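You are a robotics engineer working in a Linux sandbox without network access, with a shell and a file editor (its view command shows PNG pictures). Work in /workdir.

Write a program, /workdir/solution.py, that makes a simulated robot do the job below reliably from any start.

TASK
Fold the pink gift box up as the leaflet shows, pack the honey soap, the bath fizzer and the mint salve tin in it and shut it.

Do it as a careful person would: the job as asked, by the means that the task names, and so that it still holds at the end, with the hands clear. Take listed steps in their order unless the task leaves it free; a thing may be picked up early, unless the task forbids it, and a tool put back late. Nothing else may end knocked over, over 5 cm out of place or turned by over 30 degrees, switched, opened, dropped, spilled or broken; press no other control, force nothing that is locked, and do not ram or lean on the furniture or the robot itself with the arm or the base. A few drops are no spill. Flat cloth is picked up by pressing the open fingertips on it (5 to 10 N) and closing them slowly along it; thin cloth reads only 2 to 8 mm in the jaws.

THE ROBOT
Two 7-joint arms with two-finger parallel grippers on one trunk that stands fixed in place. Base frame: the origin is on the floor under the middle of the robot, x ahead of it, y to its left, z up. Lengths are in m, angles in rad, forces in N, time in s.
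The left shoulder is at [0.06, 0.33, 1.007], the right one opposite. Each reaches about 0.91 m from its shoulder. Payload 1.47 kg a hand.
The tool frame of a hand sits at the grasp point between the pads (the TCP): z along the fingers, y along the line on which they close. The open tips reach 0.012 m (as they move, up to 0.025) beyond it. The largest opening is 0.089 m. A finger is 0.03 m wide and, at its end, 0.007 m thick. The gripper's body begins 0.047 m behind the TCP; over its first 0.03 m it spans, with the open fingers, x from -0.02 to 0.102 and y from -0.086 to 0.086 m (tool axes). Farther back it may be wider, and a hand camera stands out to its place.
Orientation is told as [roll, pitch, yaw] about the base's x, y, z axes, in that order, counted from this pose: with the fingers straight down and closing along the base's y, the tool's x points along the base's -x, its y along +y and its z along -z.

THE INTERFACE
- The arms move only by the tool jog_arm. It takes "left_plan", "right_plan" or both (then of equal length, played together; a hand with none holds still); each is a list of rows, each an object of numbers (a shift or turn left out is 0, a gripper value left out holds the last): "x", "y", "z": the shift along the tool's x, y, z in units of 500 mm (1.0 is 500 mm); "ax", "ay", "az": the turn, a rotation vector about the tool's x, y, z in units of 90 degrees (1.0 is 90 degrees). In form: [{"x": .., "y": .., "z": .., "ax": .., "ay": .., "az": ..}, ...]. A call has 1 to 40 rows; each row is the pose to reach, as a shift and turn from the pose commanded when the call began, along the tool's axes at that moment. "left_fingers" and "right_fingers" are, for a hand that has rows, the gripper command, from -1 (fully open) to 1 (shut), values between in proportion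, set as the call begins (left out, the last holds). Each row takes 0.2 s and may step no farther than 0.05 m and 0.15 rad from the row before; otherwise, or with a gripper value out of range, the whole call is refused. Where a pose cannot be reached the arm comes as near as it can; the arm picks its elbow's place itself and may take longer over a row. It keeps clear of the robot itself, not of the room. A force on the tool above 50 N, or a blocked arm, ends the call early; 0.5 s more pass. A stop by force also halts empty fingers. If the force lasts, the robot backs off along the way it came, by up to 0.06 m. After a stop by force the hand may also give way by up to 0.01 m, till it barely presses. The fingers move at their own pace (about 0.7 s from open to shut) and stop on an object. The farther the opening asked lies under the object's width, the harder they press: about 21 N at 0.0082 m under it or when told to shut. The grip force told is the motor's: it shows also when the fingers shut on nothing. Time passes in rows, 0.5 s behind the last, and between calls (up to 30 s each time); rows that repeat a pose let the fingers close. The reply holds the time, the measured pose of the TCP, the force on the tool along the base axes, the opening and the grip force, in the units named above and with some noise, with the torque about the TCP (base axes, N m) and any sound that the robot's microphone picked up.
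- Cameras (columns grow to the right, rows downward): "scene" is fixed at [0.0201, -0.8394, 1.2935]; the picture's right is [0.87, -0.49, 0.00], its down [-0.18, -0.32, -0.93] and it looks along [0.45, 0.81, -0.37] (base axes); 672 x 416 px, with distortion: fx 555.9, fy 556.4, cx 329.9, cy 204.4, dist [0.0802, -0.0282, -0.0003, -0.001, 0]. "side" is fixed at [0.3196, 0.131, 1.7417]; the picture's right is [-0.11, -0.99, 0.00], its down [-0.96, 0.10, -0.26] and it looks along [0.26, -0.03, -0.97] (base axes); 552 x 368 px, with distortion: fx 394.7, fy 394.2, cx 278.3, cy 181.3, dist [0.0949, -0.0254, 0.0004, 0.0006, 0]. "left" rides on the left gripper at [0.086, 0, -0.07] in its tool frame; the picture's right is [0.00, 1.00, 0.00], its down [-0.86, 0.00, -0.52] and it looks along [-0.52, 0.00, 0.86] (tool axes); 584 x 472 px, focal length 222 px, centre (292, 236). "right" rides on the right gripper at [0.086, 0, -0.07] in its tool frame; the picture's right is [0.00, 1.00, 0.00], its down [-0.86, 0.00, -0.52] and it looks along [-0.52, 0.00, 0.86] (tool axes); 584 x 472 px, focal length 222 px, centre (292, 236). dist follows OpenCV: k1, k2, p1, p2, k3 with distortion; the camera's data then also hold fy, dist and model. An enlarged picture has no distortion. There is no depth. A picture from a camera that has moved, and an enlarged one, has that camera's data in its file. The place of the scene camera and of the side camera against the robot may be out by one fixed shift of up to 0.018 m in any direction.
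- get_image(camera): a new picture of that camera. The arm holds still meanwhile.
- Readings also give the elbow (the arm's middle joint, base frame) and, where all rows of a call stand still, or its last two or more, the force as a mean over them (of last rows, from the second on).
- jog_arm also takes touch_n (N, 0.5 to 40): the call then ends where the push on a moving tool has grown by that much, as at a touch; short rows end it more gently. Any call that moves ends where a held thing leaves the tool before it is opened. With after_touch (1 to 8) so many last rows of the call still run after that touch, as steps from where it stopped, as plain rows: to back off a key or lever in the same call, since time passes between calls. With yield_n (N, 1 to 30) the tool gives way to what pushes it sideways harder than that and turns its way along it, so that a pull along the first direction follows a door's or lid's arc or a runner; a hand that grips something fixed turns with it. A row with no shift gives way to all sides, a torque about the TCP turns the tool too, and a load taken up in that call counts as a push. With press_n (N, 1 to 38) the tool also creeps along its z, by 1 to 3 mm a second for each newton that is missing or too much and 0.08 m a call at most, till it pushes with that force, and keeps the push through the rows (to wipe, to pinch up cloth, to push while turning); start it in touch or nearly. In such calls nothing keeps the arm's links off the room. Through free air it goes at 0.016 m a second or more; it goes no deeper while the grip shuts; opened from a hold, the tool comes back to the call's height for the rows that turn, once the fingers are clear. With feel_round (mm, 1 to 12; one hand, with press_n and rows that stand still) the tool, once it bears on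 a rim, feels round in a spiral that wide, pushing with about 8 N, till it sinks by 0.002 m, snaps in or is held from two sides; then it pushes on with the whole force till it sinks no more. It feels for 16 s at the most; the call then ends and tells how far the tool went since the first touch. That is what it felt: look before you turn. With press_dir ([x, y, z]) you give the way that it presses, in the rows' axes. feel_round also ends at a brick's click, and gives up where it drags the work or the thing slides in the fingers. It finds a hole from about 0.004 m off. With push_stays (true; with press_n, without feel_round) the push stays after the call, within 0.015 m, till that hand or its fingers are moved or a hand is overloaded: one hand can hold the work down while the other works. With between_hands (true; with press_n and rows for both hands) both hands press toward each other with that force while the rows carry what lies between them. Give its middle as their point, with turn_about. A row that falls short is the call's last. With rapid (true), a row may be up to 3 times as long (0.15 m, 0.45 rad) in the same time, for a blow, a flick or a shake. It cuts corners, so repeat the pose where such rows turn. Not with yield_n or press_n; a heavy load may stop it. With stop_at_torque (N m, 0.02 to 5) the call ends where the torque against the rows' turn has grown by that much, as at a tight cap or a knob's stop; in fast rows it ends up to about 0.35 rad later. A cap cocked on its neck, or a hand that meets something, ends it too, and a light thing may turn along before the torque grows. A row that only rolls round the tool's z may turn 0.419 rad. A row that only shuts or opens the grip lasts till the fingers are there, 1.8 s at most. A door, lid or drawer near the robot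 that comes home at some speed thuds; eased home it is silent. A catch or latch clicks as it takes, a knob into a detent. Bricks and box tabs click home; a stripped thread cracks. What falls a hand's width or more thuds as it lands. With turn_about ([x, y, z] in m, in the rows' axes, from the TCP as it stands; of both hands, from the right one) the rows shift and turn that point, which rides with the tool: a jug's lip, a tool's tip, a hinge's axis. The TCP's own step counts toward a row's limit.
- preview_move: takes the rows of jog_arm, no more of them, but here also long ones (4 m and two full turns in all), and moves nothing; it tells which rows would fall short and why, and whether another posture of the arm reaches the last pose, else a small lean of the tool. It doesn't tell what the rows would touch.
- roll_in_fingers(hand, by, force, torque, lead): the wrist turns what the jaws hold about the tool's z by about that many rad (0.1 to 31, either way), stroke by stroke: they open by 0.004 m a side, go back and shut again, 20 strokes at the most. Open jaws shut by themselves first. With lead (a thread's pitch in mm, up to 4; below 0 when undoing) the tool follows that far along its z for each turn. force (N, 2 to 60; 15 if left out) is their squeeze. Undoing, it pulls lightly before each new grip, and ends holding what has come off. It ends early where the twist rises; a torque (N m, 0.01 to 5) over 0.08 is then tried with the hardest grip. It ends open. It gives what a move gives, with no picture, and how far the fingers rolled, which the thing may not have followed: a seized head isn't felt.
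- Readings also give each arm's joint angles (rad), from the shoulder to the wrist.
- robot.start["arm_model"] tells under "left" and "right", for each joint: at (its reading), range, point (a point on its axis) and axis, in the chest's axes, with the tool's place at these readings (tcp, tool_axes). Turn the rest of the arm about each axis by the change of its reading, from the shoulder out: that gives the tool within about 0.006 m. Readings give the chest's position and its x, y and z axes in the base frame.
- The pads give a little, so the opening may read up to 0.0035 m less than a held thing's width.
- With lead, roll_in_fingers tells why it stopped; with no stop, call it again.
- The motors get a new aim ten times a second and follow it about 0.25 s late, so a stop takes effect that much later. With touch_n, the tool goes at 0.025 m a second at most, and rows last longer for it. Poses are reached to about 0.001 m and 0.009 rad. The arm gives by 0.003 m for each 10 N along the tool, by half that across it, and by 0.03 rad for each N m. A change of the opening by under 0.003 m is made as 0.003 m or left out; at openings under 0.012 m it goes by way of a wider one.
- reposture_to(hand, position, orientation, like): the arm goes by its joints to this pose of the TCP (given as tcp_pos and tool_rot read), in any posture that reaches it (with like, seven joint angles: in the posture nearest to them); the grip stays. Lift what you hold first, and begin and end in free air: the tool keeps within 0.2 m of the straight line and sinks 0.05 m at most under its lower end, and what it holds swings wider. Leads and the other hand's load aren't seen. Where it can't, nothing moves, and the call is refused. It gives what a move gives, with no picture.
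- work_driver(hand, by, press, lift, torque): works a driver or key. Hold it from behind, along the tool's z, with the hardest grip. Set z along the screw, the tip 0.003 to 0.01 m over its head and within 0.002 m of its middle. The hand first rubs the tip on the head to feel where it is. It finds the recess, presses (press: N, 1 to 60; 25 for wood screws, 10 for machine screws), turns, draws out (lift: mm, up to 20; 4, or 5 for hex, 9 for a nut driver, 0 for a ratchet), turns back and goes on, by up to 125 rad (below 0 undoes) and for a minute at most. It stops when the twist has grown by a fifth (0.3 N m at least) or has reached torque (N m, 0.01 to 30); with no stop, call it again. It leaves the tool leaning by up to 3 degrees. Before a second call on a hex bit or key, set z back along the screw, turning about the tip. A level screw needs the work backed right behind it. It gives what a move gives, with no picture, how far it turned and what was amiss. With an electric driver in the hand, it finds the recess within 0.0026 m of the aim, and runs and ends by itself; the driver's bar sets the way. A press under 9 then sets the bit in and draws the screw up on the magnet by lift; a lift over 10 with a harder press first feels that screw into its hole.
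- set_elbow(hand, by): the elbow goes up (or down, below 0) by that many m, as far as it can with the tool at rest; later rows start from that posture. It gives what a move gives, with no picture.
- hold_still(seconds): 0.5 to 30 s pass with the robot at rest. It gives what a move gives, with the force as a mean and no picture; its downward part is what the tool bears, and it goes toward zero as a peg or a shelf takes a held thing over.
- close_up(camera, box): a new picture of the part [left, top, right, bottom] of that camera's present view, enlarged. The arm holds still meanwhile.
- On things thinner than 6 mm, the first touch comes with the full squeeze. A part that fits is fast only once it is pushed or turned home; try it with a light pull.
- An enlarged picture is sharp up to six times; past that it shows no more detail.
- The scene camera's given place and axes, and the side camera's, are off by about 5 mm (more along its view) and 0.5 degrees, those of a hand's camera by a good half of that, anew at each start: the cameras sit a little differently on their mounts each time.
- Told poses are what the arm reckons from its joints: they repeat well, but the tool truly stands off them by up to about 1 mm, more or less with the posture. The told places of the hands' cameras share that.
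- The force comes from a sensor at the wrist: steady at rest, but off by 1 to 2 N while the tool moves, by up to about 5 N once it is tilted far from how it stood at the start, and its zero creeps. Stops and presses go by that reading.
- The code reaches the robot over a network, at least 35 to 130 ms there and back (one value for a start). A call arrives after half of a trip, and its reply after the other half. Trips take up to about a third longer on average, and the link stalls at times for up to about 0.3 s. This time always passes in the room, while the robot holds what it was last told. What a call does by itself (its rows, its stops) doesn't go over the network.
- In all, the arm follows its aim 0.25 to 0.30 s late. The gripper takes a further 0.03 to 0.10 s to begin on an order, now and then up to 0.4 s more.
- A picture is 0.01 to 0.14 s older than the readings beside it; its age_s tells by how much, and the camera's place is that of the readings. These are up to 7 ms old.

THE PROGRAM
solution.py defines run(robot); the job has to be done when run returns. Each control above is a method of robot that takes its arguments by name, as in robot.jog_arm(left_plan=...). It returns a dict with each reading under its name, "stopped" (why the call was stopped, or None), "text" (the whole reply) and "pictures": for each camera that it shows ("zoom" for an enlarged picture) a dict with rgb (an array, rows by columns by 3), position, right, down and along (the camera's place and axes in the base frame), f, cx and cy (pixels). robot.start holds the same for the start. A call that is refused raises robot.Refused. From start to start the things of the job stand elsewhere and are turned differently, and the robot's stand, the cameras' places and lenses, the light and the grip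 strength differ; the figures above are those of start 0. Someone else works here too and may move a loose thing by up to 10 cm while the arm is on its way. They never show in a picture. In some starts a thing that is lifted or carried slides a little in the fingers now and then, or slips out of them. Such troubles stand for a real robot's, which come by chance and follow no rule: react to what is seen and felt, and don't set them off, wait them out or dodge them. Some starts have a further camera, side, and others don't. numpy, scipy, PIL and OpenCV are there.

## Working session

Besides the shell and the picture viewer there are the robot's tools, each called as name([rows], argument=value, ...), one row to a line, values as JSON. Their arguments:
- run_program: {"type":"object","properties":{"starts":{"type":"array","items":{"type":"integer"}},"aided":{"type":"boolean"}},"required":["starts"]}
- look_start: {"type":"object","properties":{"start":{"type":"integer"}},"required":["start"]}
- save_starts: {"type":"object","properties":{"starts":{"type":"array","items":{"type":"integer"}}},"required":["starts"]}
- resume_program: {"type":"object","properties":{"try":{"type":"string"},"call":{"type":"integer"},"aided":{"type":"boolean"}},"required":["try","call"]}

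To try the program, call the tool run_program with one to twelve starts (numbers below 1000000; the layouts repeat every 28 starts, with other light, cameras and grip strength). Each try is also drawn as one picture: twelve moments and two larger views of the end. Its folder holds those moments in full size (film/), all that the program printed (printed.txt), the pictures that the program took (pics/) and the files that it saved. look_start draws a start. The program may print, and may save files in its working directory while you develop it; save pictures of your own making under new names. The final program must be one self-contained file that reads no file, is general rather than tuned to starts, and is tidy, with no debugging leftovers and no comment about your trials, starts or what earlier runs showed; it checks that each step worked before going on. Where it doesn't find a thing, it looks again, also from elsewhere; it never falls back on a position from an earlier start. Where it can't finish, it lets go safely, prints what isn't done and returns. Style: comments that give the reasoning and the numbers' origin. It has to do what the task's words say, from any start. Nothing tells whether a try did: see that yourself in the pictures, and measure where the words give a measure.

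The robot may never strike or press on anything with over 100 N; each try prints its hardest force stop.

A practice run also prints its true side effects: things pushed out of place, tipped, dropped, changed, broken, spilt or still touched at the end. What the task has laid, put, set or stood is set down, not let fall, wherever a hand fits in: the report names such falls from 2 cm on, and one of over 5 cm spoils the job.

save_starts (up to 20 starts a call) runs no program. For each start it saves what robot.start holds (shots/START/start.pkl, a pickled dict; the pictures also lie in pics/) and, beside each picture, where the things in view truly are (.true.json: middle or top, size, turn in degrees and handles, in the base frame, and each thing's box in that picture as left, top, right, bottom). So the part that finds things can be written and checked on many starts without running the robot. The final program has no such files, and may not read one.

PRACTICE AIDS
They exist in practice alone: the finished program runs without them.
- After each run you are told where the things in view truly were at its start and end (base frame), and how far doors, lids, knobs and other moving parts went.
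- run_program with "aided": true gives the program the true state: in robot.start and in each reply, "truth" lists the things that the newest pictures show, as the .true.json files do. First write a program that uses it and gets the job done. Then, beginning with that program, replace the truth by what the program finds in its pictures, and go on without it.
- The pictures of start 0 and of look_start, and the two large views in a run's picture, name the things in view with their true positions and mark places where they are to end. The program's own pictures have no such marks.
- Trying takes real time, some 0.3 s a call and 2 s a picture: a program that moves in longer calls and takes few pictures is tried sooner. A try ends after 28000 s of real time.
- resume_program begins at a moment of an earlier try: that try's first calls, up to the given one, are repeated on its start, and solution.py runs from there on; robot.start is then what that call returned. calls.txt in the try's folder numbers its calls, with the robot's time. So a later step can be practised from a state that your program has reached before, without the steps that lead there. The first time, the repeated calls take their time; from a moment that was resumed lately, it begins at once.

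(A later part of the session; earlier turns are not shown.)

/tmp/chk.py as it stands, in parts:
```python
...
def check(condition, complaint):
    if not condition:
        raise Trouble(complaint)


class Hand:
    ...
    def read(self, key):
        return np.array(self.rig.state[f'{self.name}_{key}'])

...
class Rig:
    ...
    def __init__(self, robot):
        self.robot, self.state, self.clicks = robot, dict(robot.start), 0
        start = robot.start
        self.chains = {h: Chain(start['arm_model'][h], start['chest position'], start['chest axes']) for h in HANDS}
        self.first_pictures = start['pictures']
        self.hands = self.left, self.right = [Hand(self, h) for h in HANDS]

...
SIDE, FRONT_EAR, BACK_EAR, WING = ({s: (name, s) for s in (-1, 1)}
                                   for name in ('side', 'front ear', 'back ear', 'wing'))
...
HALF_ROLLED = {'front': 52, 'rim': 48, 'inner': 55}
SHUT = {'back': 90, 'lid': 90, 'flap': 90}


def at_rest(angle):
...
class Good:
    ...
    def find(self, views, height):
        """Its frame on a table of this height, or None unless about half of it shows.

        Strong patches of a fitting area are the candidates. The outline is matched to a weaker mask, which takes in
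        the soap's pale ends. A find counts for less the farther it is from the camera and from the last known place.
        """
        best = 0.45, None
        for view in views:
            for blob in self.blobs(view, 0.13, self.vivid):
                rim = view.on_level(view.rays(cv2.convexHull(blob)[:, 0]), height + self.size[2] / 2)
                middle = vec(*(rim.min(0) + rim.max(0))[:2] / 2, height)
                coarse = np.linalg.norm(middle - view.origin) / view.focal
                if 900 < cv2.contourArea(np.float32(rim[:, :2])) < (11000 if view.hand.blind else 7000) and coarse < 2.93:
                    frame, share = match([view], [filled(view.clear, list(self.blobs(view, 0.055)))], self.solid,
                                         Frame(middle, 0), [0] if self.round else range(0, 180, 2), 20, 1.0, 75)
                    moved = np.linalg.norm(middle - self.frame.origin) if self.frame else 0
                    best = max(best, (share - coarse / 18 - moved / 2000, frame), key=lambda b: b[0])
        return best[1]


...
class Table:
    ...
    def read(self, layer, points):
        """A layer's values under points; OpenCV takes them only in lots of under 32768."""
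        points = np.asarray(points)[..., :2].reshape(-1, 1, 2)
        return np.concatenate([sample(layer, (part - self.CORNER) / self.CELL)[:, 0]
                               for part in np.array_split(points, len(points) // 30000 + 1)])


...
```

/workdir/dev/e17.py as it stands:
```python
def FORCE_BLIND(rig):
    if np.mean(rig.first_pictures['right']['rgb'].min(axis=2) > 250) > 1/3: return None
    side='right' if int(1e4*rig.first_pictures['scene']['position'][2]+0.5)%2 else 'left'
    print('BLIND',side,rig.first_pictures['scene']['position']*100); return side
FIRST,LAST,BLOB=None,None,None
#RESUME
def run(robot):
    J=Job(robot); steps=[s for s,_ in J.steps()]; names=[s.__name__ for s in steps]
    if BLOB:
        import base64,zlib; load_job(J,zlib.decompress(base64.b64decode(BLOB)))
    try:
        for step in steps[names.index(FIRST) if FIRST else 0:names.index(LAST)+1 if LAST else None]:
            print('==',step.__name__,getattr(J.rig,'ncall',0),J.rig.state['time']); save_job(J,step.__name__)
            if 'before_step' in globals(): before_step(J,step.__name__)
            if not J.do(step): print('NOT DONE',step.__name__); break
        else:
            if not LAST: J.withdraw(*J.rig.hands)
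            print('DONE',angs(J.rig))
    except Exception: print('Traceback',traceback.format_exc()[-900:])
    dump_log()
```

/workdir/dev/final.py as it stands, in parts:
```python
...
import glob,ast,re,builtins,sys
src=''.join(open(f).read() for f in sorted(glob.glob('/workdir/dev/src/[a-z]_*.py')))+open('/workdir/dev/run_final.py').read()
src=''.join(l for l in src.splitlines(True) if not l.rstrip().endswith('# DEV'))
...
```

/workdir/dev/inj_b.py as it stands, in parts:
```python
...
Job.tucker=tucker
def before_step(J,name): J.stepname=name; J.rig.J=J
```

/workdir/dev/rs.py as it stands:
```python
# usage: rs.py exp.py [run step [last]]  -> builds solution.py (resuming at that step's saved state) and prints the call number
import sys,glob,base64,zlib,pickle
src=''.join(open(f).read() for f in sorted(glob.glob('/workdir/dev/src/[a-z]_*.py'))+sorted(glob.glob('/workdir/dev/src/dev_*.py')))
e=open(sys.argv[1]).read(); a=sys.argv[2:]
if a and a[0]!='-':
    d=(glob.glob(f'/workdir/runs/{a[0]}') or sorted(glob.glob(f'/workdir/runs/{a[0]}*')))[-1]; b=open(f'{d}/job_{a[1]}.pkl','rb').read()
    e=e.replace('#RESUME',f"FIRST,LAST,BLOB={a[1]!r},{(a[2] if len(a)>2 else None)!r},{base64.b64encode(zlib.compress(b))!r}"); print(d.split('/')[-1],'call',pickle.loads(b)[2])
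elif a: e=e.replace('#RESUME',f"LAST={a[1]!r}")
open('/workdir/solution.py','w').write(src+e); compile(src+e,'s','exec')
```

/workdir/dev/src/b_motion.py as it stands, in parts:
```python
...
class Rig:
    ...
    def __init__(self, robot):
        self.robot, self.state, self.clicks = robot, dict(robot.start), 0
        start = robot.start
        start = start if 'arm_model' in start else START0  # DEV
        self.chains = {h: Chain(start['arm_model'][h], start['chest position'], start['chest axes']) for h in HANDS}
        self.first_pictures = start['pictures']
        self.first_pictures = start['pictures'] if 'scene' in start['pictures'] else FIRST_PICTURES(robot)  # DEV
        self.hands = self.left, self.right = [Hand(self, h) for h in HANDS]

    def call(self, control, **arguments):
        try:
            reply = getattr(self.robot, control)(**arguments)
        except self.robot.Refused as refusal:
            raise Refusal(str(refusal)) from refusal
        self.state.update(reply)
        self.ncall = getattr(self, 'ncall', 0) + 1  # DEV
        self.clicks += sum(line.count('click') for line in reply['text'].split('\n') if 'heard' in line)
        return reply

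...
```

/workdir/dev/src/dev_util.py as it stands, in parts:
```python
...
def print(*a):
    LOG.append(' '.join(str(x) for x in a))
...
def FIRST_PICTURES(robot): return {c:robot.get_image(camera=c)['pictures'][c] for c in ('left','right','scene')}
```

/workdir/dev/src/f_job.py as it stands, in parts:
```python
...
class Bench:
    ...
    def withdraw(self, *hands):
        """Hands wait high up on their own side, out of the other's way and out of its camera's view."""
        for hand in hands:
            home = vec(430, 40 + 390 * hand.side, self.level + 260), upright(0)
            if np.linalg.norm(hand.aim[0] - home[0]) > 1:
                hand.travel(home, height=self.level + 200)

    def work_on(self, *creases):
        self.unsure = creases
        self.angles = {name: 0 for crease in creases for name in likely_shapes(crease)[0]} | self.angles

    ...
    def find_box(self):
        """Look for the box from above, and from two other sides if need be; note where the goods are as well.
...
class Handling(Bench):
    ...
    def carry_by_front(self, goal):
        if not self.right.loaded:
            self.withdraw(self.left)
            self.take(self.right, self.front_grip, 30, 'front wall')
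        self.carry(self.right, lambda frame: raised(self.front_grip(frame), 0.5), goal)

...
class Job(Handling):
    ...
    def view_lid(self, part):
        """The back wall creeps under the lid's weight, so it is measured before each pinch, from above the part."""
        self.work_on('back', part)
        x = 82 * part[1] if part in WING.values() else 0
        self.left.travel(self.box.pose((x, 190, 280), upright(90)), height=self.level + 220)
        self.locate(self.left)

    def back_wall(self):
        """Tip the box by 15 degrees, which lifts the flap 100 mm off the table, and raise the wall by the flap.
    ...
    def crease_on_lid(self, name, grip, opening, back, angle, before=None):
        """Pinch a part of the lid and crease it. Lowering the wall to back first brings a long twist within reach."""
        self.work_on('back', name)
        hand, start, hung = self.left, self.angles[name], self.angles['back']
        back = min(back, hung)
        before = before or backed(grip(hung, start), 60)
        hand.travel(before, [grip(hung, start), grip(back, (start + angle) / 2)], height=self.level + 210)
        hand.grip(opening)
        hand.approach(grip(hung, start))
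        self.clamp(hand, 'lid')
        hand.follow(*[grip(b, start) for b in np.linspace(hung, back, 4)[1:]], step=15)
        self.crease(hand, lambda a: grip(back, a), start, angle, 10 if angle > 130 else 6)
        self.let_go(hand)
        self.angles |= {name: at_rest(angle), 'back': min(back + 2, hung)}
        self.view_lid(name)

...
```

run_program(starts=[1150,2000,2001,2002], aided=true)

```text
start 1150: the program ran to its end; ended at 1086 s after 539 calls; force stops 0; side effects: none; picture: runs/084_start1150/film.png
truly, at the start (base frame, m): pink gift box middle [0.614, 0.183, 0.741], turned 31.0 degrees; honey soap middle [0.49, -0.191, 0.75], turned 27.0 degrees; pink gift box inside top [0.613, 0.185, 0.743], turned 31.0 degrees; bath fizzer middle [0.809, -0.039, 0.75], turned 98.0 degrees; mint salve tin middle [0.473, 0.011, 0.749], turned -44.0 degrees; pink gift box left lid wing middle [0.419, 0.312, 0.741], turned to 0.0 degrees (shut 90.0, open 0.0); pink gift box left back ear middle [0.464, 0.217, 0.741], turned to 0.0 degrees (shut 90.0, open 0.0); pink gift box lid middle [0.507, 0.361, 0.741], turned to 0.0 degrees (shut 90.0, open 0.0); pink gift box back wall middle [0.559, 0.274, 0.741], turned to -0.0 degrees (shut 90.0, open 0.0); pink gift box left side middle [0.518, 0.126, 0.741], turned to 0.0 degrees (shut 90.0, open 0.0); pink gift box lid flap middle [0.457, 0.444, 0.741], turned to 0.0 degrees (shut 90.0, open 0.0); pink gift box right lid wing middle [0.591, 0.416, 0.741], turned to 0.0 degrees (shut 90.0, open 0.0); pink gift box right back ear middle [0.654, 0.331, 0.741], turned to 0.0 degrees (shut 90.0, open 0.0); pink gift box right side middle [0.709, 0.241, 0.741], turned to 0.0 degrees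 (shut 90.0, open 0.0); pink gift box left front ear middle [0.574, 0.034, 0.741], turned to -0.0 degrees (shut 90.0, open 0.0); pink gift box front wall middle [0.668, 0.092, 0.741], turned to -0.0 degrees (shut 90.0, open 0.0)
truly, at the end (base frame, m): pink gift box middle [0.515, 0.104, 0.741], turned 0.0 degrees; honey soap middle [0.479, 0.099, 0.753], turned 90.0 degrees; pink gift box inside top [0.515, 0.106, 0.743], turned 0.0 degrees; bath fizzer middle [0.551, 0.074, 0.753], turned 172.0 degrees; mint salve tin middle [0.551, 0.13, 0.753], turned 29.0 degrees; pink gift box left back ear middle [0.455, 0.182, 0.766], turned to 89.4 degrees (shut 90.0, open 0.0); pink gift box back wall middle [0.515, 0.187, 0.766], turned to 87.4 degrees (shut 90.0, open 0.0); pink gift box right back ear middle [0.574, 0.182, 0.766], turned to 89.4 degrees (shut 90.0, open 0.0); pink gift box lid middle [0.515, 0.111, 0.79], turned to 92.7 degrees (shut 90.0, open 0.0); pink gift box left lid wing middle [0.432, 0.108, 0.771], turned to 88.1 degrees (shut 90.0, open 0.0); pink gift box left side middle [0.428, 0.104, 0.766], turned to 89.2 degrees (shut 90.0, open 0.0); pink gift box right lid wing middle [0.597, 0.108, 0.771], turned to 87.7 degrees (shut 90.0, open 0.0); pink gift box right side middle [0.602, 0.104, 0.766], turned to 89.2 degrees (shut 90.0, open 0.0); pink gift box wall top middle [0.515, 0.025, 0.791], turned to 89.5 degrees (shut 90.0, open 0.0); pink gift box left front ear middle [0.457, 0.025, 0.766], turned to 89.6 degrees (shut 90.0, open 0.0); pink gift box front wall middle [0.515, 0.022, 0.766], turned to 89.4 degrees (shut 90.0, open 0.0)
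truly, parts that move: pink gift box left lid wing turns from 90 (shut) to 0 (open) degrees: 0 at the start, 0 to 148.1 on the way, 88.1 at the end; pink gift box left back ear turns from 90 (shut) to 0 (open) degrees: 0 at the start, -24.8 to 146.2 on the way, 89.4 at the end; pink gift box lid turns from 90 (shut) to 0 (open) degrees: 0 at the start, -2.8 to 92.7 on the way, 92.7 at the end; pink gift box back wall turns from 90 (shut) to 0 (open) degrees: -0 at the start, -1.9 to 90.5 on the way, 87.4 at the end; pink gift box left side turns from 90 (shut) to 0 (open) degrees: 0 at the start, 0 to 146.6 on the way, 89.2 at the end; pink gift box lid flap turns from 90 (shut) to 0 (open) degrees: 0 at the start, -2.4 to 121.2 on the way, 87 at the end; pink gift box right lid wing turns from 90 (shut) to 0 (open) degrees: 0 at the start, 0 to 147.3 on the way, 87.7 at the end; pink gift box right back ear turns from 90 (shut) to 0 (open) degrees: 0 at the start, -25.1 to 146 on the way, 89.4 at the end
DONE

start 2000: the program ran to its end; ended at 1084 s after 540 calls; force stops 0; side effects: none; picture: runs/084_start2000/film.png
truly, at the start (base frame, m): pink gift box middle [0.597, 0.195, 0.741], turned -35.0 degrees; honey soap middle [0.513, -0.072, 0.75], turned 137.0 degrees; pink gift box inside top [0.598, 0.196, 0.743], turned -35.0 degrees; bath fizzer middle [0.418, -0.231, 0.75], turned 62.0 degrees; mint salve tin middle [0.662, -0.069, 0.749], turned -36.0 degrees; pink gift box left front ear middle [0.444, 0.171, 0.741], turned to -0.0 degrees (shut 90.0, open 0.0); pink gift box left side middle [0.506, 0.259, 0.741], turned to 0.0 degrees (shut 90.0, open 0.0); pink gift box front wall middle [0.535, 0.108, 0.741], turned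 to -0.0 degrees (shut 90.0, open 0.0); pink gift box wall top middle [0.519, 0.085, 0.741], turned to -0.0 degrees (shut 90.0, open 0.0); pink gift box inner wall middle [0.504, 0.063, 0.741], turned to 0.0 degrees (shut 90.0, open 0.0); pink gift box left back ear middle [0.567, 0.345, 0.741], turned to 0.0 degrees (shut 90.0, open 0.0); pink gift box back wall middle [0.658, 0.282, 0.741], turned to -0.0 degrees (shut 90.0, open 0.0); pink gift box right front ear middle [0.625, 0.043, 0.741], turned to -0.0 degrees (shut 90.0, open 0.0); pink gift box right side middle [0.688, 0.131, 0.741], turned to 0.0 degrees (shut 90.0, open 0.0); pink gift box left lid wing middle [0.636, 0.425, 0.741], turned to 0.0 degrees (shut 90.0, open 0.0); pink gift box right back ear middle [0.749, 0.217, 0.741], turned to 0.0 degrees (shut 90.0, open 0.0)
truly, at the end (base frame, m): pink gift box middle [0.516, 0.104, 0.741], turned 0.0 degrees; honey soap middle [0.48, 0.102, 0.753], turned -90.0 degrees; pink gift box inside top [0.516, 0.106, 0.743], turned 0.0 degrees; bath fizzer middle [0.551, 0.077, 0.753], turned 119.0 degrees; mint salve tin middle [0.55, 0.134, 0.753], turned 99.0 degrees; pink gift box left back ear middle [0.457, 0.183, 0.766], turned to 89.5 degrees (shut 90.0, open 0.0); pink gift box back wall middle [0.516, 0.187, 0.766], turned to 87.6 degrees (shut 90.0, open 0.0); pink gift box right back ear middle [0.576, 0.182, 0.766], turned to 89.5 degrees (shut 90.0, open 0.0); pink gift box lid middle [0.516, 0.111, 0.791], turned to 92.3 degrees (shut 90.0, open 0.0); pink gift box left lid wing middle [0.433, 0.108, 0.772], turned to 88.0 degrees (shut 90.0, open 0.0); pink gift box left side middle [0.429, 0.105, 0.766], turned to 89.2 degrees (shut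 90.0, open 0.0); pink gift box right lid wing middle [0.599, 0.108, 0.772], turned to 87.7 degrees (shut 90.0, open 0.0); pink gift box right side middle [0.603, 0.104, 0.766], turned to 89.2 degrees (shut 90.0, open 0.0); pink gift box wall top middle [0.516, 0.026, 0.791], turned to 89.1 degrees (shut 90.0, open 0.0); pink gift box left front ear middle [0.458, 0.026, 0.766], turned to 89.6 degrees (shut 90.0, open 0.0); pink gift box front wall middle [0.516, 0.022, 0.766], turned to 89.4 degrees (shut 90.0, open 0.0)
truly, parts that move: pink gift box left front ear turns from 90 (shut) to 0 (open) degrees: -0 at the start, -23.1 to 146.7 on the way, 89.6 at the end; pink gift box left side turns from 90 (shut) to 0 (open) degrees: 0 at the start, 0 to 146.1 on the way, 89.2 at the end; pink gift box front wall turns from 90 (shut) to 0 (open) degrees: -0 at the start, -0 to 90.6 on the way, 89.4 at the end; pink gift box wall top turns from 90 (shut) to 0 (open) degrees: -0 at the start, -0 to 98.1 on the way, 89.1 at the end; pink gift box inner wall turns from 90 (shut) to 0 (open) degrees: 0 at the start, 0 to 109.1 on the way, 90.1 at the end; pink gift box left back ear turns from 90 (shut) to 0 (open) degrees: 0 at the start, -23.5 to 146.1 on the way, 89.5 at the end; pink gift box back wall turns from 90 (shut) to 0 (open) degrees: -0 at the start, -1.9 to 90.5 on the way, 87.6 at the end; pink gift box right front ear turns from 90 (shut) to 0 (open) degrees: -0 at the start, -25 to 145.6 on the way, 89.6 at the end
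TROUBLE pack  
DONE

start 2001: the program ran to its end; ended at 1150 s after 567 calls; force stops 2, the hardest at 74 N; side effects: none; picture: runs/084_start2001/film.png
truly, at the start (base frame, m): pink gift box middle [0.635, 0.327, 0.741], turned 19.0 degrees; honey soap middle [0.566, 0.001, 0.75], turned 93.0 degrees; pink gift box inside top [0.634, 0.329, 0.743], turned 19.0 degrees; bath fizzer middle [0.765, -0.069, 0.75], turned -72.0 degrees; mint salve tin middle [0.644, -0.172, 0.749], turned -78.0 degrees; pink gift box left back ear middle [0.495, 0.39, 0.741], turned to 0.0 degrees (shut 90.0, open 0.0); pink gift box left side middle [0.53, 0.29, 0.741], turned to 0.0 degrees (shut 90.0, open 0.0); pink gift box left lid wing middle [0.47, 0.492, 0.741], turned to 0.0 degrees (shut 90.0, open 0.0); pink gift box back wall middle [0.6, 0.427, 0.741], turned to -0.0 degrees (shut 90.0, open 0.0); pink gift box lid middle [0.566, 0.523, 0.741], turned to 0.0 degrees (shut 90.0, open 0.0); pink gift box left front ear middle [0.566, 0.189, 0.741], turned to -0.0 degrees (shut 90.0, open 0.0); pink gift box front wall middle [0.67, 0.227, 0.741], turned to -0.0 degrees (shut 90.0, open 0.0); pink gift box lid flap middle [0.534, 0.613, 0.741], turned to 0.0 degrees (shut 90.0, open 0.0); pink gift box right back ear middle [0.705, 0.464, 0.741], turned to 0.0 degrees (shut 90.0, open 0.0); pink gift box wall top middle [0.68, 0.2, 0.741], turned to -0.0 degrees (shut 90.0, open 0.0); pink gift box right lid wing middle [0.66, 0.559, 0.741], turned to 0.0 degrees (shut 90.0, open 0.0)
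truly, at the end (base frame, m): pink gift box middle [0.513, 0.099, 0.741], turned 0.0 degrees; honey soap middle [0.528, -0.203, 0.75], turned 45.0 degrees; pink gift box inside top [0.513, 0.101, 0.743], turned 0.0 degrees; bath fizzer middle [0.765, -0.069, 0.75], turned -72.0 degrees; mint salve tin middle [0.644, -0.172, 0.749], turned -78.0 degrees; pink gift box lid flap middle [0.512, 0.399, 0.783], turned to -0.5 degrees (shut 90.0, open 0.0); pink gift box left lid wing middle [0.43, 0.304, 0.782], turned to 87.1 degrees (shut 90.0, open 0.0); pink gift box lid middle [0.513, 0.305, 0.763], turned to 4.3 degrees (shut 90.0, open 0.0); pink gift box right lid wing middle [0.596, 0.304, 0.782], turned to 86.9 degrees (shut 90.0, open 0.0); pink gift box left back ear middle [0.454, 0.179, 0.766], turned to 86.1 degrees (shut 90.0, open 0.0); pink gift box back wall middle [0.513, 0.206, 0.745], turned to 7.4 degrees (shut 90.0, open 0.0); pink gift box right back ear middle [0.572, 0.179, 0.766], turned to 86.9 degrees (shut 90.0, open 0.0); pink gift box left side middle [0.427, 0.099, 0.766], turned to 89.6 degrees (shut 90.0, open 0.0); pink gift box wall top middle [0.513, 0.021, 0.791], turned to 88.6 degrees (shut 90.0, open 0.0); pink gift box left front ear middle [0.456, 0.021, 0.766], turned to 89.6 degrees (shut 90.0, open 0.0); pink gift box right side middle [0.6, 0.1, 0.766], turned to 89.6 degrees (shut 90.0, open 0.0)
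truly, parts that move: pink gift box left back ear turns from 90 (shut) to 0 (open) degrees: 0 at the start, -24.7 to 145.6 on the way, 86.1 at the end; pink gift box left side turns from 90 (shut) to 0 (open) degrees: 0 at the start, 0 to 146.5 on the way, 89.6 at the end; pink gift box left lid wing turns from 90 (shut) to 0 (open) degrees: 0 at the start, 0 to 146.2 on the way, 87.1 at the end; pink gift box back wall turns from 90 (shut) to 0 (open) degrees: -0 at the start, -1.9 to 39.4 on the way, 7.4 at the end; pink gift box lid turns from 90 (shut) to 0 (open) degrees: 0 at the start, -2.3 to 20.2 on the way, 4.3 at the end; pink gift box left front ear turns from 90 (shut) to 0 (open) degrees: -0 at the start, -24.3 to 145.7 on the way, 89.6 at the end; pink gift box front wall turns from 90 (shut) to 0 (open) degrees: -0 at the start, -0 to 90.6 on the way, 89.4 at the end; pink gift box lid flap turns from 90 (shut) to 0 (open) degrees: 0 at the start, -2.3 to 0 on the way, -0.5 at the end
TROUBLE lid_parts  
TROUBLE lid_parts  
NOT DONE lid_parts

start 2002: the program ran to its end; ended at 1144 s after 564 calls; force stops 0; side effects: none; picture: runs/084_start2002/film.png
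truly, at the start (base frame, m): pink gift box middle [0.643, 0.063, 0.741], turned 34.0 degrees; honey soap middle [0.585, -0.335, 0.75], turned 94.0 degrees; pink gift box inside top [0.642, 0.065, 0.743], turned 34.0 degrees; bath fizzer middle [0.517, -0.131, 0.75], turned 59.0 degrees; mint salve tin middle [0.616, -0.194, 0.749], turned 143.0 degrees; pink gift box left back ear middle [0.492, 0.09, 0.741], turned to 0.0 degrees (shut 90.0, open 0.0); pink gift box left lid wing middle [0.442, 0.183, 0.741], turned to 0.0 degrees (shut 90.0, open 0.0); pink gift box left side middle [0.55, 0.002, 0.741], turned to 0.0 degrees (shut 90.0, open 0.0); pink gift box lid middle [0.528, 0.236, 0.741], turned to 0.0 degrees (shut 90.0, open 0.0); pink gift box back wall middle [0.584, 0.152, 0.741], turned to -0.0 degrees (shut 90.0, open 0.0); pink gift box lid flap middle [0.475, 0.317, 0.741], turned to 0.0 degrees (shut 90.0, open 0.0); pink gift box left front ear middle [0.61, -0.087, 0.741], turned to -0.0 degrees (shut 90.0, open 0.0)
truly, at the end (base frame, m): pink gift box middle [0.515, 0.1, 0.741], turned 0.0 degrees; honey soap middle [0.48, 0.097, 0.753], turned 90.0 degrees; pink gift box inside top [0.515, 0.102, 0.743], turned 0.0 degrees; bath fizzer middle [0.552, 0.072, 0.753], turned 151.0 degrees; mint salve tin middle [0.552, 0.131, 0.753], turned -157.0 degrees; pink gift box left back ear middle [0.455, 0.179, 0.766], turned to 89.4 degrees (shut 90.0, open 0.0); pink gift box back wall middle [0.515, 0.183, 0.766], turned to 88.0 degrees (shut 90.0, open 0.0); pink gift box right back ear middle [0.574, 0.178, 0.766], turned to 89.4 degrees (shut 90.0, open 0.0); pink gift box lid middle [0.515, 0.107, 0.791], turned to 91.7 degrees (shut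 90.0, open 0.0); pink gift box left lid wing middle [0.432, 0.104, 0.772], turned to 87.7 degrees (shut 90.0, open 0.0); pink gift box left side middle [0.428, 0.1, 0.766], turned to 89.2 degrees (shut 90.0, open 0.0); pink gift box right lid wing middle [0.597, 0.103, 0.772], turned to 88.2 degrees (shut 90.0, open 0.0); pink gift box wall top middle [0.515, 0.022, 0.791], turned to 88.6 degrees (shut 90.0, open 0.0); pink gift box right side middle [0.602, 0.1, 0.766], turned to 89.2 degrees (shut 90.0, open 0.0); pink gift box left front ear middle [0.457, 0.022, 0.766], turned to 89.6 degrees (shut 90.0, open 0.0); pink gift box front wall middle [0.514, 0.018, 0.766], turned to 89.4 degrees (shut 90.0, open 0.0)
truly, parts that move: pink gift box left back ear turns from 90 (shut) to 0 (open) degrees: 0 at the start, -25 to 146.1 on the way, 89.4 at the end; pink gift box left lid wing turns from 90 (shut) to 0 (open) degrees: 0 at the start, -0.6 to 145.2 on the way, 87.7 at the end; pink gift box left side turns from 90 (shut) to 0 (open) degrees: 0 at the start, 0 to 146.6 on the way, 89.2 at the end; pink gift box lid turns from 90 (shut) to 0 (open) degrees: 0 at the start, -2 to 91.7 on the way, 91.7 at the end; pink gift box back wall turns from 90 (shut) to 0 (open) degrees: -0 at the start, -1.9 to 90.5 on the way, 88 at the end; pink gift box lid flap turns from 90 (shut) to 0 (open) degrees: 0 at the start, -3.1 to 121.8 on the way, 88 at the end; pink gift box left front ear turns from 90 (shut) to 0 (open) degrees: -0 at the start, -24.6 to 146.1 on the way, 89.6 at the end; pink gift box right lid wing turns from 90 (shut) to 0 (open) degrees: 0 at the start, 0 to 148 on the way, 88.2 at the end
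TROUBLE calibrate   box=555,100,742,32,0
TROUBLE pack  
DONE
```

```bash
cd /workdir && cp dev/bak/solution_076.py solution.py; awk '/== back_ears/{p=1} p' runs/084_start2001/log.txt | cut -c1-170 | head -64; echo; for s in 1150 2000 2002; do echo "== $s"; grep -E "Trouble|BLIND|mount|level" runs/084_start$s/log.txt | cut -c1-170 | head; done; grep -E " see" runs/084_start1150/log.txt | grep -E " r | h[0-9-]" | cut -c1-110
```

```text
== back_ears 299 598.6
301 see32 r 211 0.90 err 1.4,0.0,-0.2 WT~90(94) IW~90(85)
304 rim r 31,-72,53 F-4,-1,12 w0.0  box=515,106,741,0,0 
307 see33 l 162 0.78 err 2.5,1.2,0.1 WT~90(94) IW~90(85)
310 pinch l 94,113,48 F-1,0,0 w2.8 RBE=-9 box=517,107,742,-1,0 
312 twisted l 67,47,48 F-1,-3,0 w3.1 RBE=146 FW=89 box=517,108,742,-1,0 
315 free l 54,80,122 F0,-0,0 w23.9 RBE=87 box=518,108,742,-1,0 
316 see34 l 149 0.77 err 2.4,1.3,0.1 WT~90(94) IW~90(85)
319 see35 l 149 0.76 err 2.4,1.3,0.1 WT~90(94) IW~90(85)
322 pinch l -94,114,46 F-0,-3,0 w3.1  box=519,108,742,-2,0 
324 twisted l -67,48,46 F1,-1,1 w2.8 LBE=145 box=519,109,742,-2,0 
327 free l -54,80,123 F0,-0,0 w23.9 LBE=86 box=519,108,742,-2,0 
328 see36 l 146 0.81 err 2.5,1.4,-0.1 WT~90(94) IW~90(85)
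== back_wall 329 671.8
334 see37 r 119 0.60 err 0.9,-0.4,-0.0 WT~90(94) IW~90(85)
Trouble: the box is not where it was. Letting go.
TROUBLE back_wall   box=517,106,742,-2,0
341 see38 l 222 0.89 err 2.4,0.5,0.2 WT~90(94) IW~90(85)
345 see39 r 114 0.85 err 1.0,-0.5,-0.0 WT~90(94) IW~90(85)
348 pinch r -0,-78,44 F0,0,-1 w9.6 IW=86 
349 carried r 0,-78,45 F-0,0,-1 w9.6  box=514,101,742,0,0 
350 tipped r -0,-89,45 F-0,0,-1 w9.6 BW=-2 box=513,98,763,0,15 
355 pinch l 0,312,96 F-1,0,2 w2.8  box=514,97,763,0,14 
357 raised l 0,12,281 F0,0,-0 w2.8 FW=90 LID=9 FL=-2 box=514,97,765,0,16 
360 free l -0,209,333 F-0,-0,1 w23.9 FW=90 BW=39 FL=-1 box=514,97,763,0,15 
361 level r 1,-78,45 F-0,-0,-1 w9.6 BW=37 box=515,100,742,0,0 
363 see40 l 209 0.83 err 2.4,1.7,-0.1 WT~90(94) IW~90(87)
== lid_parts 363 741.3
368 pinch l 122,230,105 F-1,-0,2 w2.8 LID=-0 box=514,100,742,0,0 
371 twisted l 62,211,134 F-2,-2,1 w3.1 LID=2 RW=119 box=515,101,742,-1,0 
374 free l 103,256,195 F-1,-0,1 w23.9 RW=69 box=514,101,742,0,0 
377 see41 l 211 0.85 err 2.4,1.4,0.0 WT~90(94) IW~90(87)
382 pinch l -122,234,99 F-1,-0,2 w2.8 LID=-0 box=514,100,742,0,0 
385 twisted l -62,216,128 F-2,-0,1 w3.1 LID=-2 LW=120 box=515,100,742,-1,0 
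388 free l -104,263,187 F-1,-0,1 w23.9 LW=70 box=514,100,742,0,0 
391 see42 l 249 0.88 err 2.8,1.6,-0.2 BW~20(35) WT~90(94) IW~90(87)
396 pinch l -97,221,108 F0,-1,1 w3.1 LW=75 box=513,101,742,1,0 
399 twisted l -34,235,89 F-9,9,12 w5.6 FW=90 LID=20 LW=132 box=523,96,756,-2,10 
402 free l -82,224,185 F-0,-0,0 w23.9 FW=90 LW=78 box=513,102,747,0,4 
405 see43 l 142 0.61 err 5.2,5.0,0.5 BW~18(10) LW~86(78) WT~90(94) IW~90(87)
Trouble: the box is not where it was. Letting go.
TROUBLE lid_parts  BW=10
413 see44 l 197 0.83 err 3.0,1.1,0.1 BW~9(6) IW~90(87)
417 see45 r 110 0.80 err 1.5,0.1,-0.1 IW~90(87)
420 pinch r 0,-78,44 F-0,0,-1 w9.6 WT=93 IW=88 BW=6 box=514,101,742,0,0 
421 carried r -0,-78,45 F-0,0,-0 w9.6  box=514,100,742,0,0 
423 see46 l 238 0.83 err 2.7,2.3,-0.3 BW~11(6) LW~74(78) WT~90(93)
428 pinch l -97,236,87 F-1,1,1 w3.1 LID=5 LW=77 box=515,100,742,-1,0 
431 twisted l -35,240,62 F-0,-2,-0 w3.1 LW=146 box=514,101,742,0,0 
434 free l -81,248,163 F-0,-0,0 w23.9 LW=87 box=514,100,742,0,0 
437 see47 l 271 0.90 err 2.6,2.2,0.0 BW~9(6) WT~90(93)
442 pinch l 101,239,78 F-1,-1,0 w3.1  box=515,101,742,0,0 
445 twisted l 35,244,55 F-0,4,3 w3.7 LID=8 RW=146 box=515,100,743,0,1 
448 free l 81,256,155 F-0,-0,1 w23.9 LID=4 RW=87 box=514,101,742,0,0 
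451 see48 l 261 0.89 err 2.5,2.0,0.0 RW~90(87) WT~90(93)
STOP out of reach [520.9 476.4 802.9] [ -4.5 -10.4  23.7] [-0.8  1.   0.1  1.4  0.8  1.8 -1. ]
Trouble: the left hand was stopped (out of reach). Letting go.
TROUBLE lid_parts   box=514,100,742,0,0
466 see49 l 262 0.91 err 2.4,1.6,-0.1 BW~10(7) RW~90(87)
470 see50 r 100 0.87 err 1.1,0.4,-0.3 BW~9(7)
473 pinch r -0,-78,45 F-1,0,-0 w9.6 WT=92 IW=89 
474 carried r -0,-78,45 F-1,0,-0 w9.6  
476 see51 l 280 0.91 err 1.9,1.3,0.3 BW~12(6) RW~90(87)
STOP stopped in row 11 (left hand): the force on the tool changed by as much as was asked; the commanded pose now lies on the row's line, as far along as the tool got [51

== 1150
level 740.2068010489173 edge 378.0 [array([-1.5, -3.8,  4.1,  0.3, -0.1, -0.1]), array([ 6.6,  0.2, 17.1, -0.3,  0. , -0. ])]
mount [-1.6 -4.3  3.   0.3 -0.1 -0.1]
mount [ 6.1  2.3 14.5 -0.2  0.1 -0.1]
346 level r 1,-78,45 F-0,-0,0 w9.6 BW=37 box=514,100,742,0,0 
== 2000
BLIND right [ 24.9 -67.6 110.9]
BLIND right [ 24.9 -67.6 110.9]
level 739.3647819563255 edge 326.0 [array([-0.5, -0.2,  3.4,  0.1, -0.1, -0.1]), array([ 1.4,  4.5, 11.9, -0.1,  0.1,  0. ])]
mount [-0.8  0.2  2.3  0.1 -0.  -0. ]
mount [ 0.8  5.5 11.2 -0.1  0.2  0. ]
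340 level r 0,-79,45 F-1,0,1 w9.6 BW=37 box=515,100,742,0,0 
Trouble: the right hand was stopped (stopped in row 9 (right hand): the held thing left the tool; the commanded pose is now the measured one). Letting go.
== 2002
BLIND left [ 80.  -91.  105.3]
BLIND left [ 80.  -91.  105.3]
level 739.7068822462769 edge 426.0 [array([-4.2,  4.3, 11.6, -1.2,  0.2,  0.3]), array([-0.1, -1.8,  2.6,  0.3,  0. ,  0.1])]
Trouble: the right hand was stopped (out of reach). Letting go.
mount [-0.6 -1.6  1.1  0.3  0.1  0.1]
mount [-5.5  4.9 17.9 -1.2  0.2  0.2]
363 level r 0,-78,45 F-0,1,0 w9.6 BW=37 box=513,101,742,0,0 
Trouble: the right hand was stopped (stopped in row 6 (right hand): the held thing left the tool; the commanded pose is now the measured one). Letting go.
27 see8 mint  477,15 h30 l0 1.06 err 4,4,0
70 see17 r 1253 0.96 err 1.3,-0.6,0.1 
74 see18 r 223 0.93 err 1.2,-0.6,-0.1 
83 see19 r 177 0.92 err 0.9,-1.0,0.2 
185 see25 r 273 0.91 err 1.8,-0.7,0.1 
194 see26 r 270 0.89 err 1.7,-0.2,0.2 
197 see27 r 259 0.90 err 1.5,-0.2,0.2 
206 see28 r 211 0.89 err 0.9,0.1,0.1 
219 see29 r 195 0.91 err 1.3,-0.1,0.3 
246 see30 r 211 0.90 err 1.7,-0.4,0.2 WT~24(30) IW~10(4)
261 see31 r 149 0.90 err 2.0,-0.5,0.3 IW~10(6)
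297 see32 r 284 0.87 err 1.7,-0.8,0.1 
330 see37 r 259 0.89 err 1.7,-0.5,0.3 
431 see45 honey 493,-189 h30 l0 1.01 err 3,2,1
452 see47 mint  613,-138 h30 l0 1.06 err 3,2,0
473 see49 bath  810,-37 h30 l30 1.08 err 1,2,0
487 see50 bath  639,-123 h30 l0 1.11 err 2,2,0
506 see52 r 326 0.89 err 1.4,0.2,-0.0 
```

```bash
cd /workdir && awk '/^476 see51/{p=1} p' runs/084_start2001/log.txt | cut -c1-330 | grep -vE "carried|TROUBLE| r [0-9]+ 0\." | head -30; echo; echo 2002; awk '/== back_wall/{p=1} /== pack/{p=0} p' runs/084_start2002/log.txt | grep -E "see|BW=" | cut -c1-120; grep -n "def view_lid" -A8 dev/src/f_job.py
```

```text
476 see51 l 280 0.91 err 1.9,1.3,0.3 BW~12(6) RW~90(87)
STOP stopped in row 11 (left hand): the force on the tool changed by as much as was asked; the commanded pose now lies on the row's line, as far along as the tool got [515.3 439.4 799.9] [-1.   0.2  2.4] [-0.7  0.9  0.1  1.6  0.8  1.7 -1. ]
Trouble: the left hand was stopped (stopped in row 11 (left hand): the force on the tool changed by as much as was asked; the commanded pose now lies on the row's line, as far along as the tool got). Letting go.
492 see52 l 260 0.91 err 2.4,1.6,0.0 BW~10(7) RW~90(87)
499 pinch r -0,-78,45 F-1,0,-0 w9.6  
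502 see54 l 271 0.93 err 2.4,2.1,0.0 RW~90(87)
STOP stopped in row 5 (left hand): the force on the tool changed by as much as was asked; the commanded pose now lies on the row's line, as far along as the tool got [519.  488.7 799.5] [-0.9  0.4  3.2] [-0.8  0.9  0.1  1.5  0.8  1.7 -1. ]
Trouble: the left hand was stopped (stopped in row 5 (left hand): the force on the tool changed by as much as was asked; the commanded pose now lies on the row's line, as far along as the tool got). Letting go.
518 see55 l 252 0.89 err 2.5,1.5,0.0 BW~11(7) RW~90(87)
525 pinch r -0,-78,45 F-1,-0,-0 w9.6 WT=90 IW=91 BW=7 box=514,100,742,0,0 
528 see57 l 267 0.85 err 2.3,1.7,-0.1 RW~90(87)
STOP stopped in row 5 (left hand): the force on the tool passed its limit at 74 N (the readings are from after the stop); the commanded pose is now the measured one [518.1 485.5 806.3] [-4.4  1.5  8.1] [-0.8  1.   0.1  1.4  0.8  1.8 -1. ]
Trouble: the left hand was stopped (stopped in row 5 (left hand): the force on the tool passed its limit at 74 N (the readings are from after the stop); the commanded pose is now the measured one). Letting go.
542 see58 l 253 0.91 err 2.1,1.6,-0.2 BW~10(7) RW~90(87)
549 pinch r 0,-78,45 F-0,-0,-0 w9.6  box=513,100,742,0,0 
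552 see60 l 268 0.88 err 2.8,1.8,0.2 RW~90(87)
STOP stopped in row 2 (left hand): the force on the tool changed by as much as was asked; the commanded pose now lies on the row's line, as far along as the tool got [516.3 492.7 799.7] [-1.2  0.2  1.7] [-0.8  1.   0.1  1.4  0.8  1.8 -1. ]
Trouble: the left hand was stopped (stopped in row 2 (left hand): the force on the tool changed by as much as was asked; the commanded pose now lies on the row's line, as far along as the tool got). Letting go.
NOT DONE lid_parts

2002
347 see39 r 111 0.82 err 2.2,0.3,-0.2 
350 pinch r 0,-78,45 F-0,0,-0 w9.6 IW=91 BW=0 box=519,109,742,-3,0 
352 tipped r 0,-90,45 F-0,0,-0 w9.6 BW=-2 box=512,97,763,0,15 
362 free l -0,210,332 F0,-0,-0 w24.0 BW=39 FL=-0 box=512,97,763,0,15 
363 level r 0,-78,45 F-0,1,0 w9.6 BW=37 box=513,101,742,0,0 
365 see40 l 195 0.96 err 1.9,3.0,-0.3 
379 see41 l 211 0.99 err 1.2,4.3,-0.9 
393 see42 l 211 0.98 err 1.5,4.4,-0.9 
407 see43 l 201 0.97 err 1.9,4.9,-0.8 LW~90(86)
421 see44 l 204 0.95 err 1.8,4.4,-0.4 RW~71(87)
435 see45 l 188 0.97 err 1.4,4.9,-0.3 
449 see46 l 197 0.97 err 1.5,4.9,-0.4 FL~71(65)
450 carried r 0,-78,45 F0,0,0 w9.6 BW=21 box=514,101,742,0,0 
883:    def view_lid(self, part):
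884-        """The back wall creeps under the lid's weight, so it is measured before each pinch, from above the part."""
885-        self.work_on('back', part)
886-        x = 82 * part[1] if part in WING.values() else 0
887-        self.left.travel(self.box.pose((x, 190, 280), upright(90)), height=self.level + 220)
888-        self.locate(self.left)
889-
890-    def back_wall(self):
891-        """Tip the box by 15 degrees, which lifts the flap 100 mm off the table, and raise the wall by the flap.
```

```bash
cd /workdir && python3 - <<'E'
def sub(f,a,b):
    s=open(f).read(); assert s.count(a)==1,(f,a,s.count(a)); open(f,'w').write(s.replace(a,b))
B,D,F=['/workdir/dev/src/'+n for n in('b_motion.py','d_sight.py','f_job.py')]
sub(B,"        self.first_pictures = start['pictures'] if 'scene' in start['pictures'] else FIRST_PICTURES(robot)  # DEV\n","")
sub(B,"        self.first_pictures = start['pictures']\n","        start = start if 'scene' in start.get('pictures', {}) else dict(start, pictures=FIRST_PICTURES(robot))  # DEV\n        self.first_pictures = start['pictures']\n")
sub(F,'''so it is measured before each pinch, from above the part."""
        self.work_on('back', part)
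''','''so it is measured before each pinch, from above the part.

        Seen from the scene camera's low angle, its shapes look too much alike; there it is only followed as it creeps.
        """
        self.work_on(*[part] if self.left.blind else ['back', part])
''')
sub(F,'''        back = min(back, hung)
''','''        check(hung > SUNK, 'the back wall has sunk')
        back = min(back, hung)
''')
sub(F,'''        if not self.right.loaded:
            self.carry_by_front(self.station)
            self.view_lid(self.unsure[-1])
''','''        if self.angles['back'] <= SUNK:
            self.back_wall()
        elif not self.right.loaded:
            self.carry_by_front(self.station)
            self.view_lid(self.unsure[-1])
''')
sub('/workdir/dev/src/c_blank.py','''SHUT = {'back': 90, 'lid': 90, 'flap': 90}
''','''SHUT = {'back': 90, 'lid': 90, 'flap': 90}
SUNK = 15  # at this angle of the back wall the flap is 60 mm up, and the hand that pinches it is 52 from axis to side
''')
sub(D,'''                coarse = np.linalg.norm(middle - view.origin) / view.focal
                if 900 < cv2.contourArea(np.float32(rim[:, :2])) < (11000 if view.hand.blind else 7000) and coarse < 2.93:''',
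'''                coarse = np.linalg.norm(middle - view.origin) / view.focal  # mm a pixel
                most = 11000 if view.hand.blind else 7000  # the scene camera sees the good's sides as well
                if 900 < cv2.contourArea(np.float32(rim[:, :2])) < most and coarse < 2.93:''')
sub(D,"A find counts for less the farther it is from the camera and from the last known place.","A find counts for less the coarser its picture and the farther from its last place.")
open('/workdir/dev/e18.py','w').write('''def before_step(J,name):
    if name=='lid_parts':
        for h in J.rig.hands: h.aim,h.loaded=h.pose,False
        J.angles|={'back':18,WING[-1]:86,WING[1]:70}; J.unsure=('back',WING[-1]); J.find_box(); J.withdraw(J.left)
'''+open('/workdir/dev/e17.py').read())
E
sed -n 404,414p runs/084_start2001/calls.txt | tr '\n' ';'; python3 dev/final.py /tmp/chk.py; python3 dev/rs.py dev/e18.py 084_start2001 lid_parts
```

```text
404 840.5 s reposture_to;405 840.5 s close_up;406 842.7 s jog_arm;407 844.0 s jog_arm;408 845.8 s jog_arm;409 848.8 s reposture_to;410 849.9 s jog_arm;411 851.5 s reposture_to;412 853.3 s reposture_to;413 853.3 s close_up;414 856.3 s reposture_to;WORD 396 for earlier in poses[-2::-1]:
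WORD 397 posture = self.chain.solve(earlier, posture, relax=5)[0]
undefined set()
unused {'_', 'run'}
attrs never read set()
self attrs never set set()
2003 lines
084_start2001 call 363
```

resume_program(try="084_start2001", call=411, aided=true)

```text
start 2001: the program ran to its end; ended at 1167 s after 164 calls; force stops 1, the hardest at 53 N; side effects: none; picture: runs/085_start2001/film.png
truly, at the start (base frame, m): pink gift box middle [0.635, 0.327, 0.741], turned 19.0 degrees; honey soap middle [0.566, 0.001, 0.75], turned 93.0 degrees; pink gift box inside top [0.634, 0.329, 0.743], turned 19.0 degrees; bath fizzer middle [0.765, -0.069, 0.75], turned -72.0 degrees; mint salve tin middle [0.644, -0.172, 0.749], turned -78.0 degrees; pink gift box left back ear middle [0.495, 0.39, 0.741], turned to 0.0 degrees (shut 90.0, open 0.0); pink gift box left side middle [0.53, 0.29, 0.741], turned to 0.0 degrees (shut 90.0, open 0.0); pink gift box left lid wing middle [0.47, 0.492, 0.741], turned to 0.0 degrees (shut 90.0, open 0.0); pink gift box back wall middle [0.6, 0.427, 0.741], turned to -0.0 degrees (shut 90.0, open 0.0); pink gift box lid middle [0.566, 0.523, 0.741], turned to 0.0 degrees (shut 90.0, open 0.0); pink gift box left front ear middle [0.566, 0.189, 0.741], turned to -0.0 degrees (shut 90.0, open 0.0); pink gift box front wall middle [0.67, 0.227, 0.741], turned to -0.0 degrees (shut 90.0, open 0.0); pink gift box lid flap middle [0.534, 0.613, 0.741], turned to 0.0 degrees (shut 90.0, open 0.0); pink gift box right back ear middle [0.705, 0.464, 0.741], turned to 0.0 degrees (shut 90.0, open 0.0); pink gift box wall top middle [0.68, 0.2, 0.741], turned to -0.0 degrees (shut 90.0, open 0.0); pink gift box right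 lid wing middle [0.66, 0.559, 0.741], turned to 0.0 degrees (shut 90.0, open 0.0)
truly, at the end (base frame, m): pink gift box middle [0.515, 0.102, 0.741], turned 0.0 degrees; honey soap middle [0.48, 0.099, 0.753], turned 90.0 degrees; pink gift box inside top [0.515, 0.104, 0.743], turned 0.0 degrees; bath fizzer middle [0.552, 0.073, 0.753], turned -12.0 degrees; mint salve tin middle [0.551, 0.131, 0.753], turned -19.0 degrees; pink gift box left back ear middle [0.456, 0.181, 0.766], turned to 89.4 degrees (shut 90.0, open 0.0); pink gift box back wall middle [0.515, 0.185, 0.766], turned to 87.5 degrees (shut 90.0, open 0.0); pink gift box right back ear middle [0.574, 0.18, 0.766], turned to 89.5 degrees (shut 90.0, open 0.0); pink gift box lid middle [0.515, 0.109, 0.791], turned to 92.4 degrees (shut 90.0, open 0.0); pink gift box left lid wing middle [0.432, 0.106, 0.772], turned to 87.7 degrees (shut 90.0, open 0.0); pink gift box left side middle [0.428, 0.102, 0.766], turned to 89.2 degrees (shut 90.0, open 0.0); pink gift box right lid wing middle [0.598, 0.106, 0.772], turned to 87.7 degrees (shut 90.0, open 0.0); pink gift box wall top middle [0.515, 0.024, 0.791], turned to 88.0 degrees (shut 90.0, open 0.0); pink gift box right side middle [0.602, 0.102, 0.766], turned to 89.2 degrees (shut 90.0, open 0.0); pink gift box left front ear middle [0.457, 0.024, 0.766], turned to 89.6 degrees (shut 90.0, open 0.0); pink gift box front wall middle [0.515, 0.02, 0.766], turned to 89.4 degrees (shut 90.0, open 0.0)
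truly, parts that move: pink gift box left back ear turns from 90 (shut) to 0 (open) degrees: 0 at the start, -25.3 to 146.2 on the way, 89.4 at the end; pink gift box left side turns from 90 (shut) to 0 (open) degrees: 0 at the start, 0 to 146.7 on the way, 89.2 at the end; pink gift box left lid wing turns from 90 (shut) to 0 (open) degrees: 0 at the start, -0.1 to 146.6 on the way, 87.7 at the end; pink gift box back wall turns from 90 (shut) to 0 (open) degrees: -0 at the start, -1.9 to 90.5 on the way, 87.5 at the end; pink gift box lid turns from 90 (shut) to 0 (open) degrees: 0 at the start, -1.9 to 92.4 on the way, 92.4 at the end; pink gift box left front ear turns from 90 (shut) to 0 (open) degrees: -0 at the start, -24.9 to 145.6 on the way, 89.6 at the end; pink gift box front wall turns from 90 (shut) to 0 (open) degrees: -0 at the start, -0 to 90.6 on the way, 89.4 at the end; pink gift box lid flap turns from 90 (shut) to 0 (open) degrees: 0 at the start, -3.9 to 120.6 on the way, 87.2 at the end
DONE
```

```bash
cd /workdir && cp dev/bak/solution_076.py solution.py; d=$(ls -td runs/* | head -1); echo $d; grep -E "see|Trouble|STOP|raised|level|tipped|pinch l|==|DONE|mismatch" $d/log.txt | cut -c1-150 | head -50
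```

```text
runs/085_start2001
== lid_parts 363 849.2
366 see1 l 196 0.89 err 2.1,1.1,0.1 BW~9(6)
370 see2 r 108 0.85 err 1.3,-0.1,0.1 
375 tipped r -0,-90,44 F0,0,-0 w9.6  box=513,97,763,0,15 
379 pinch l 0,303,129 F-1,0,1 w2.8 LID=4 FL=-2 RW=69 LW=78 box=513,97,762,0,14 
381 raised l 0,12,281 F1,0,-0 w2.8 FW=90 LID=15 FL=-4 box=513,97,765,0,16 
385 level r 0,-78,45 F-1,0,0 w9.6 BW=32 box=514,100,742,0,0 
387 see3 l 226 0.87 err 2.1,1.4,0.1 BW~37(32)
392 pinch l -94,183,145 F-0,0,0 w2.8 LID=7 LW=79 
401 see4 l 230 0.77 err 2.3,1.5,0.0 BW~27(21)
406 pinch l 102,208,123 F-0,-1,0 w3.1  
415 see5 l 236 0.82 err 2.2,1.3,0.2 RW~90(87) BW~27(20)
420 pinch l 1,299,110 F-1,0,2 w2.8  
429 see6 l 243 0.87 err 2.4,1.4,0.1 BW~22(17)
== pack 432 1012.0
436 see7 r 161 0.89 err 1.5,-0.5,-0.3 BW~21(17)
439 see8 honey 530,-201 h46 l0 1.03 err 2,2,1
453 see9 r 147 0.87 err 1.6,-0.4,-0.2 BW~21(17)
457 see10 mint  644,-172 h30 l0 1.17 err 0,0,0
471 see11 r 156 0.85 err 1.7,-0.5,0.0 BW~21(17)
475 see12 bath  767,-68 h30 l15 1.17 err 2,1,0
489 see13 r 157 0.88 err 1.6,-0.3,0.0 BW~21(17)
== shut_lid 489 1102.7
491 see14 r 159 0.92 err 1.7,-0.6,-0.1 
523 see15 r 200 0.95 err 1.3,-0.3,-0.0 FL~90(87)
mismatch 0.0007290147885857113 177.0628337277549
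DONE 
```

```bash
cd /workdir && awk '/^413 see44/{exit} /STOP|ALARM|REFUSED|Trouble/' runs/084_start2001/log.txt | cut -c1-220; python3 - <<'E'
B='/workdir/dev/src/b_motion.py'; s=open(B).read()
a="        self.ncall = getattr(self, 'ncall', 0) + 1  # DEV\n"
assert s.count(a)==1
open(B,'w').write(s.replace(a,a+"        if 'its limit' in reply['text']: print('FORCE', self.ncall, control, (reply['stopped'] or reply['text'])[:120])  # DEV\n"))
E
python3 dev/rs.py dev/e17.py
```

```text
REFUSED [553.5 149.9 920.1]
STOP out of reach [553.1  60.3 930.7] [ -7.4 -44.6  -3.2] [ 0.4  0.5  0.4  1.5 -0.1  1.1 -0.5]
Trouble: the right hand was stopped (out of reach). Letting go.
ALARM stopped in row 4 (right hand): the held thing left the tool;
ALARM stopped in row 2 (right hand): the held thing left the tool;
ALARM stopped in row 2 (left hand): the held thing left the tool; 
Trouble: the box is not where it was. Letting go.
Trouble: the box is not where it was. Letting go.
```

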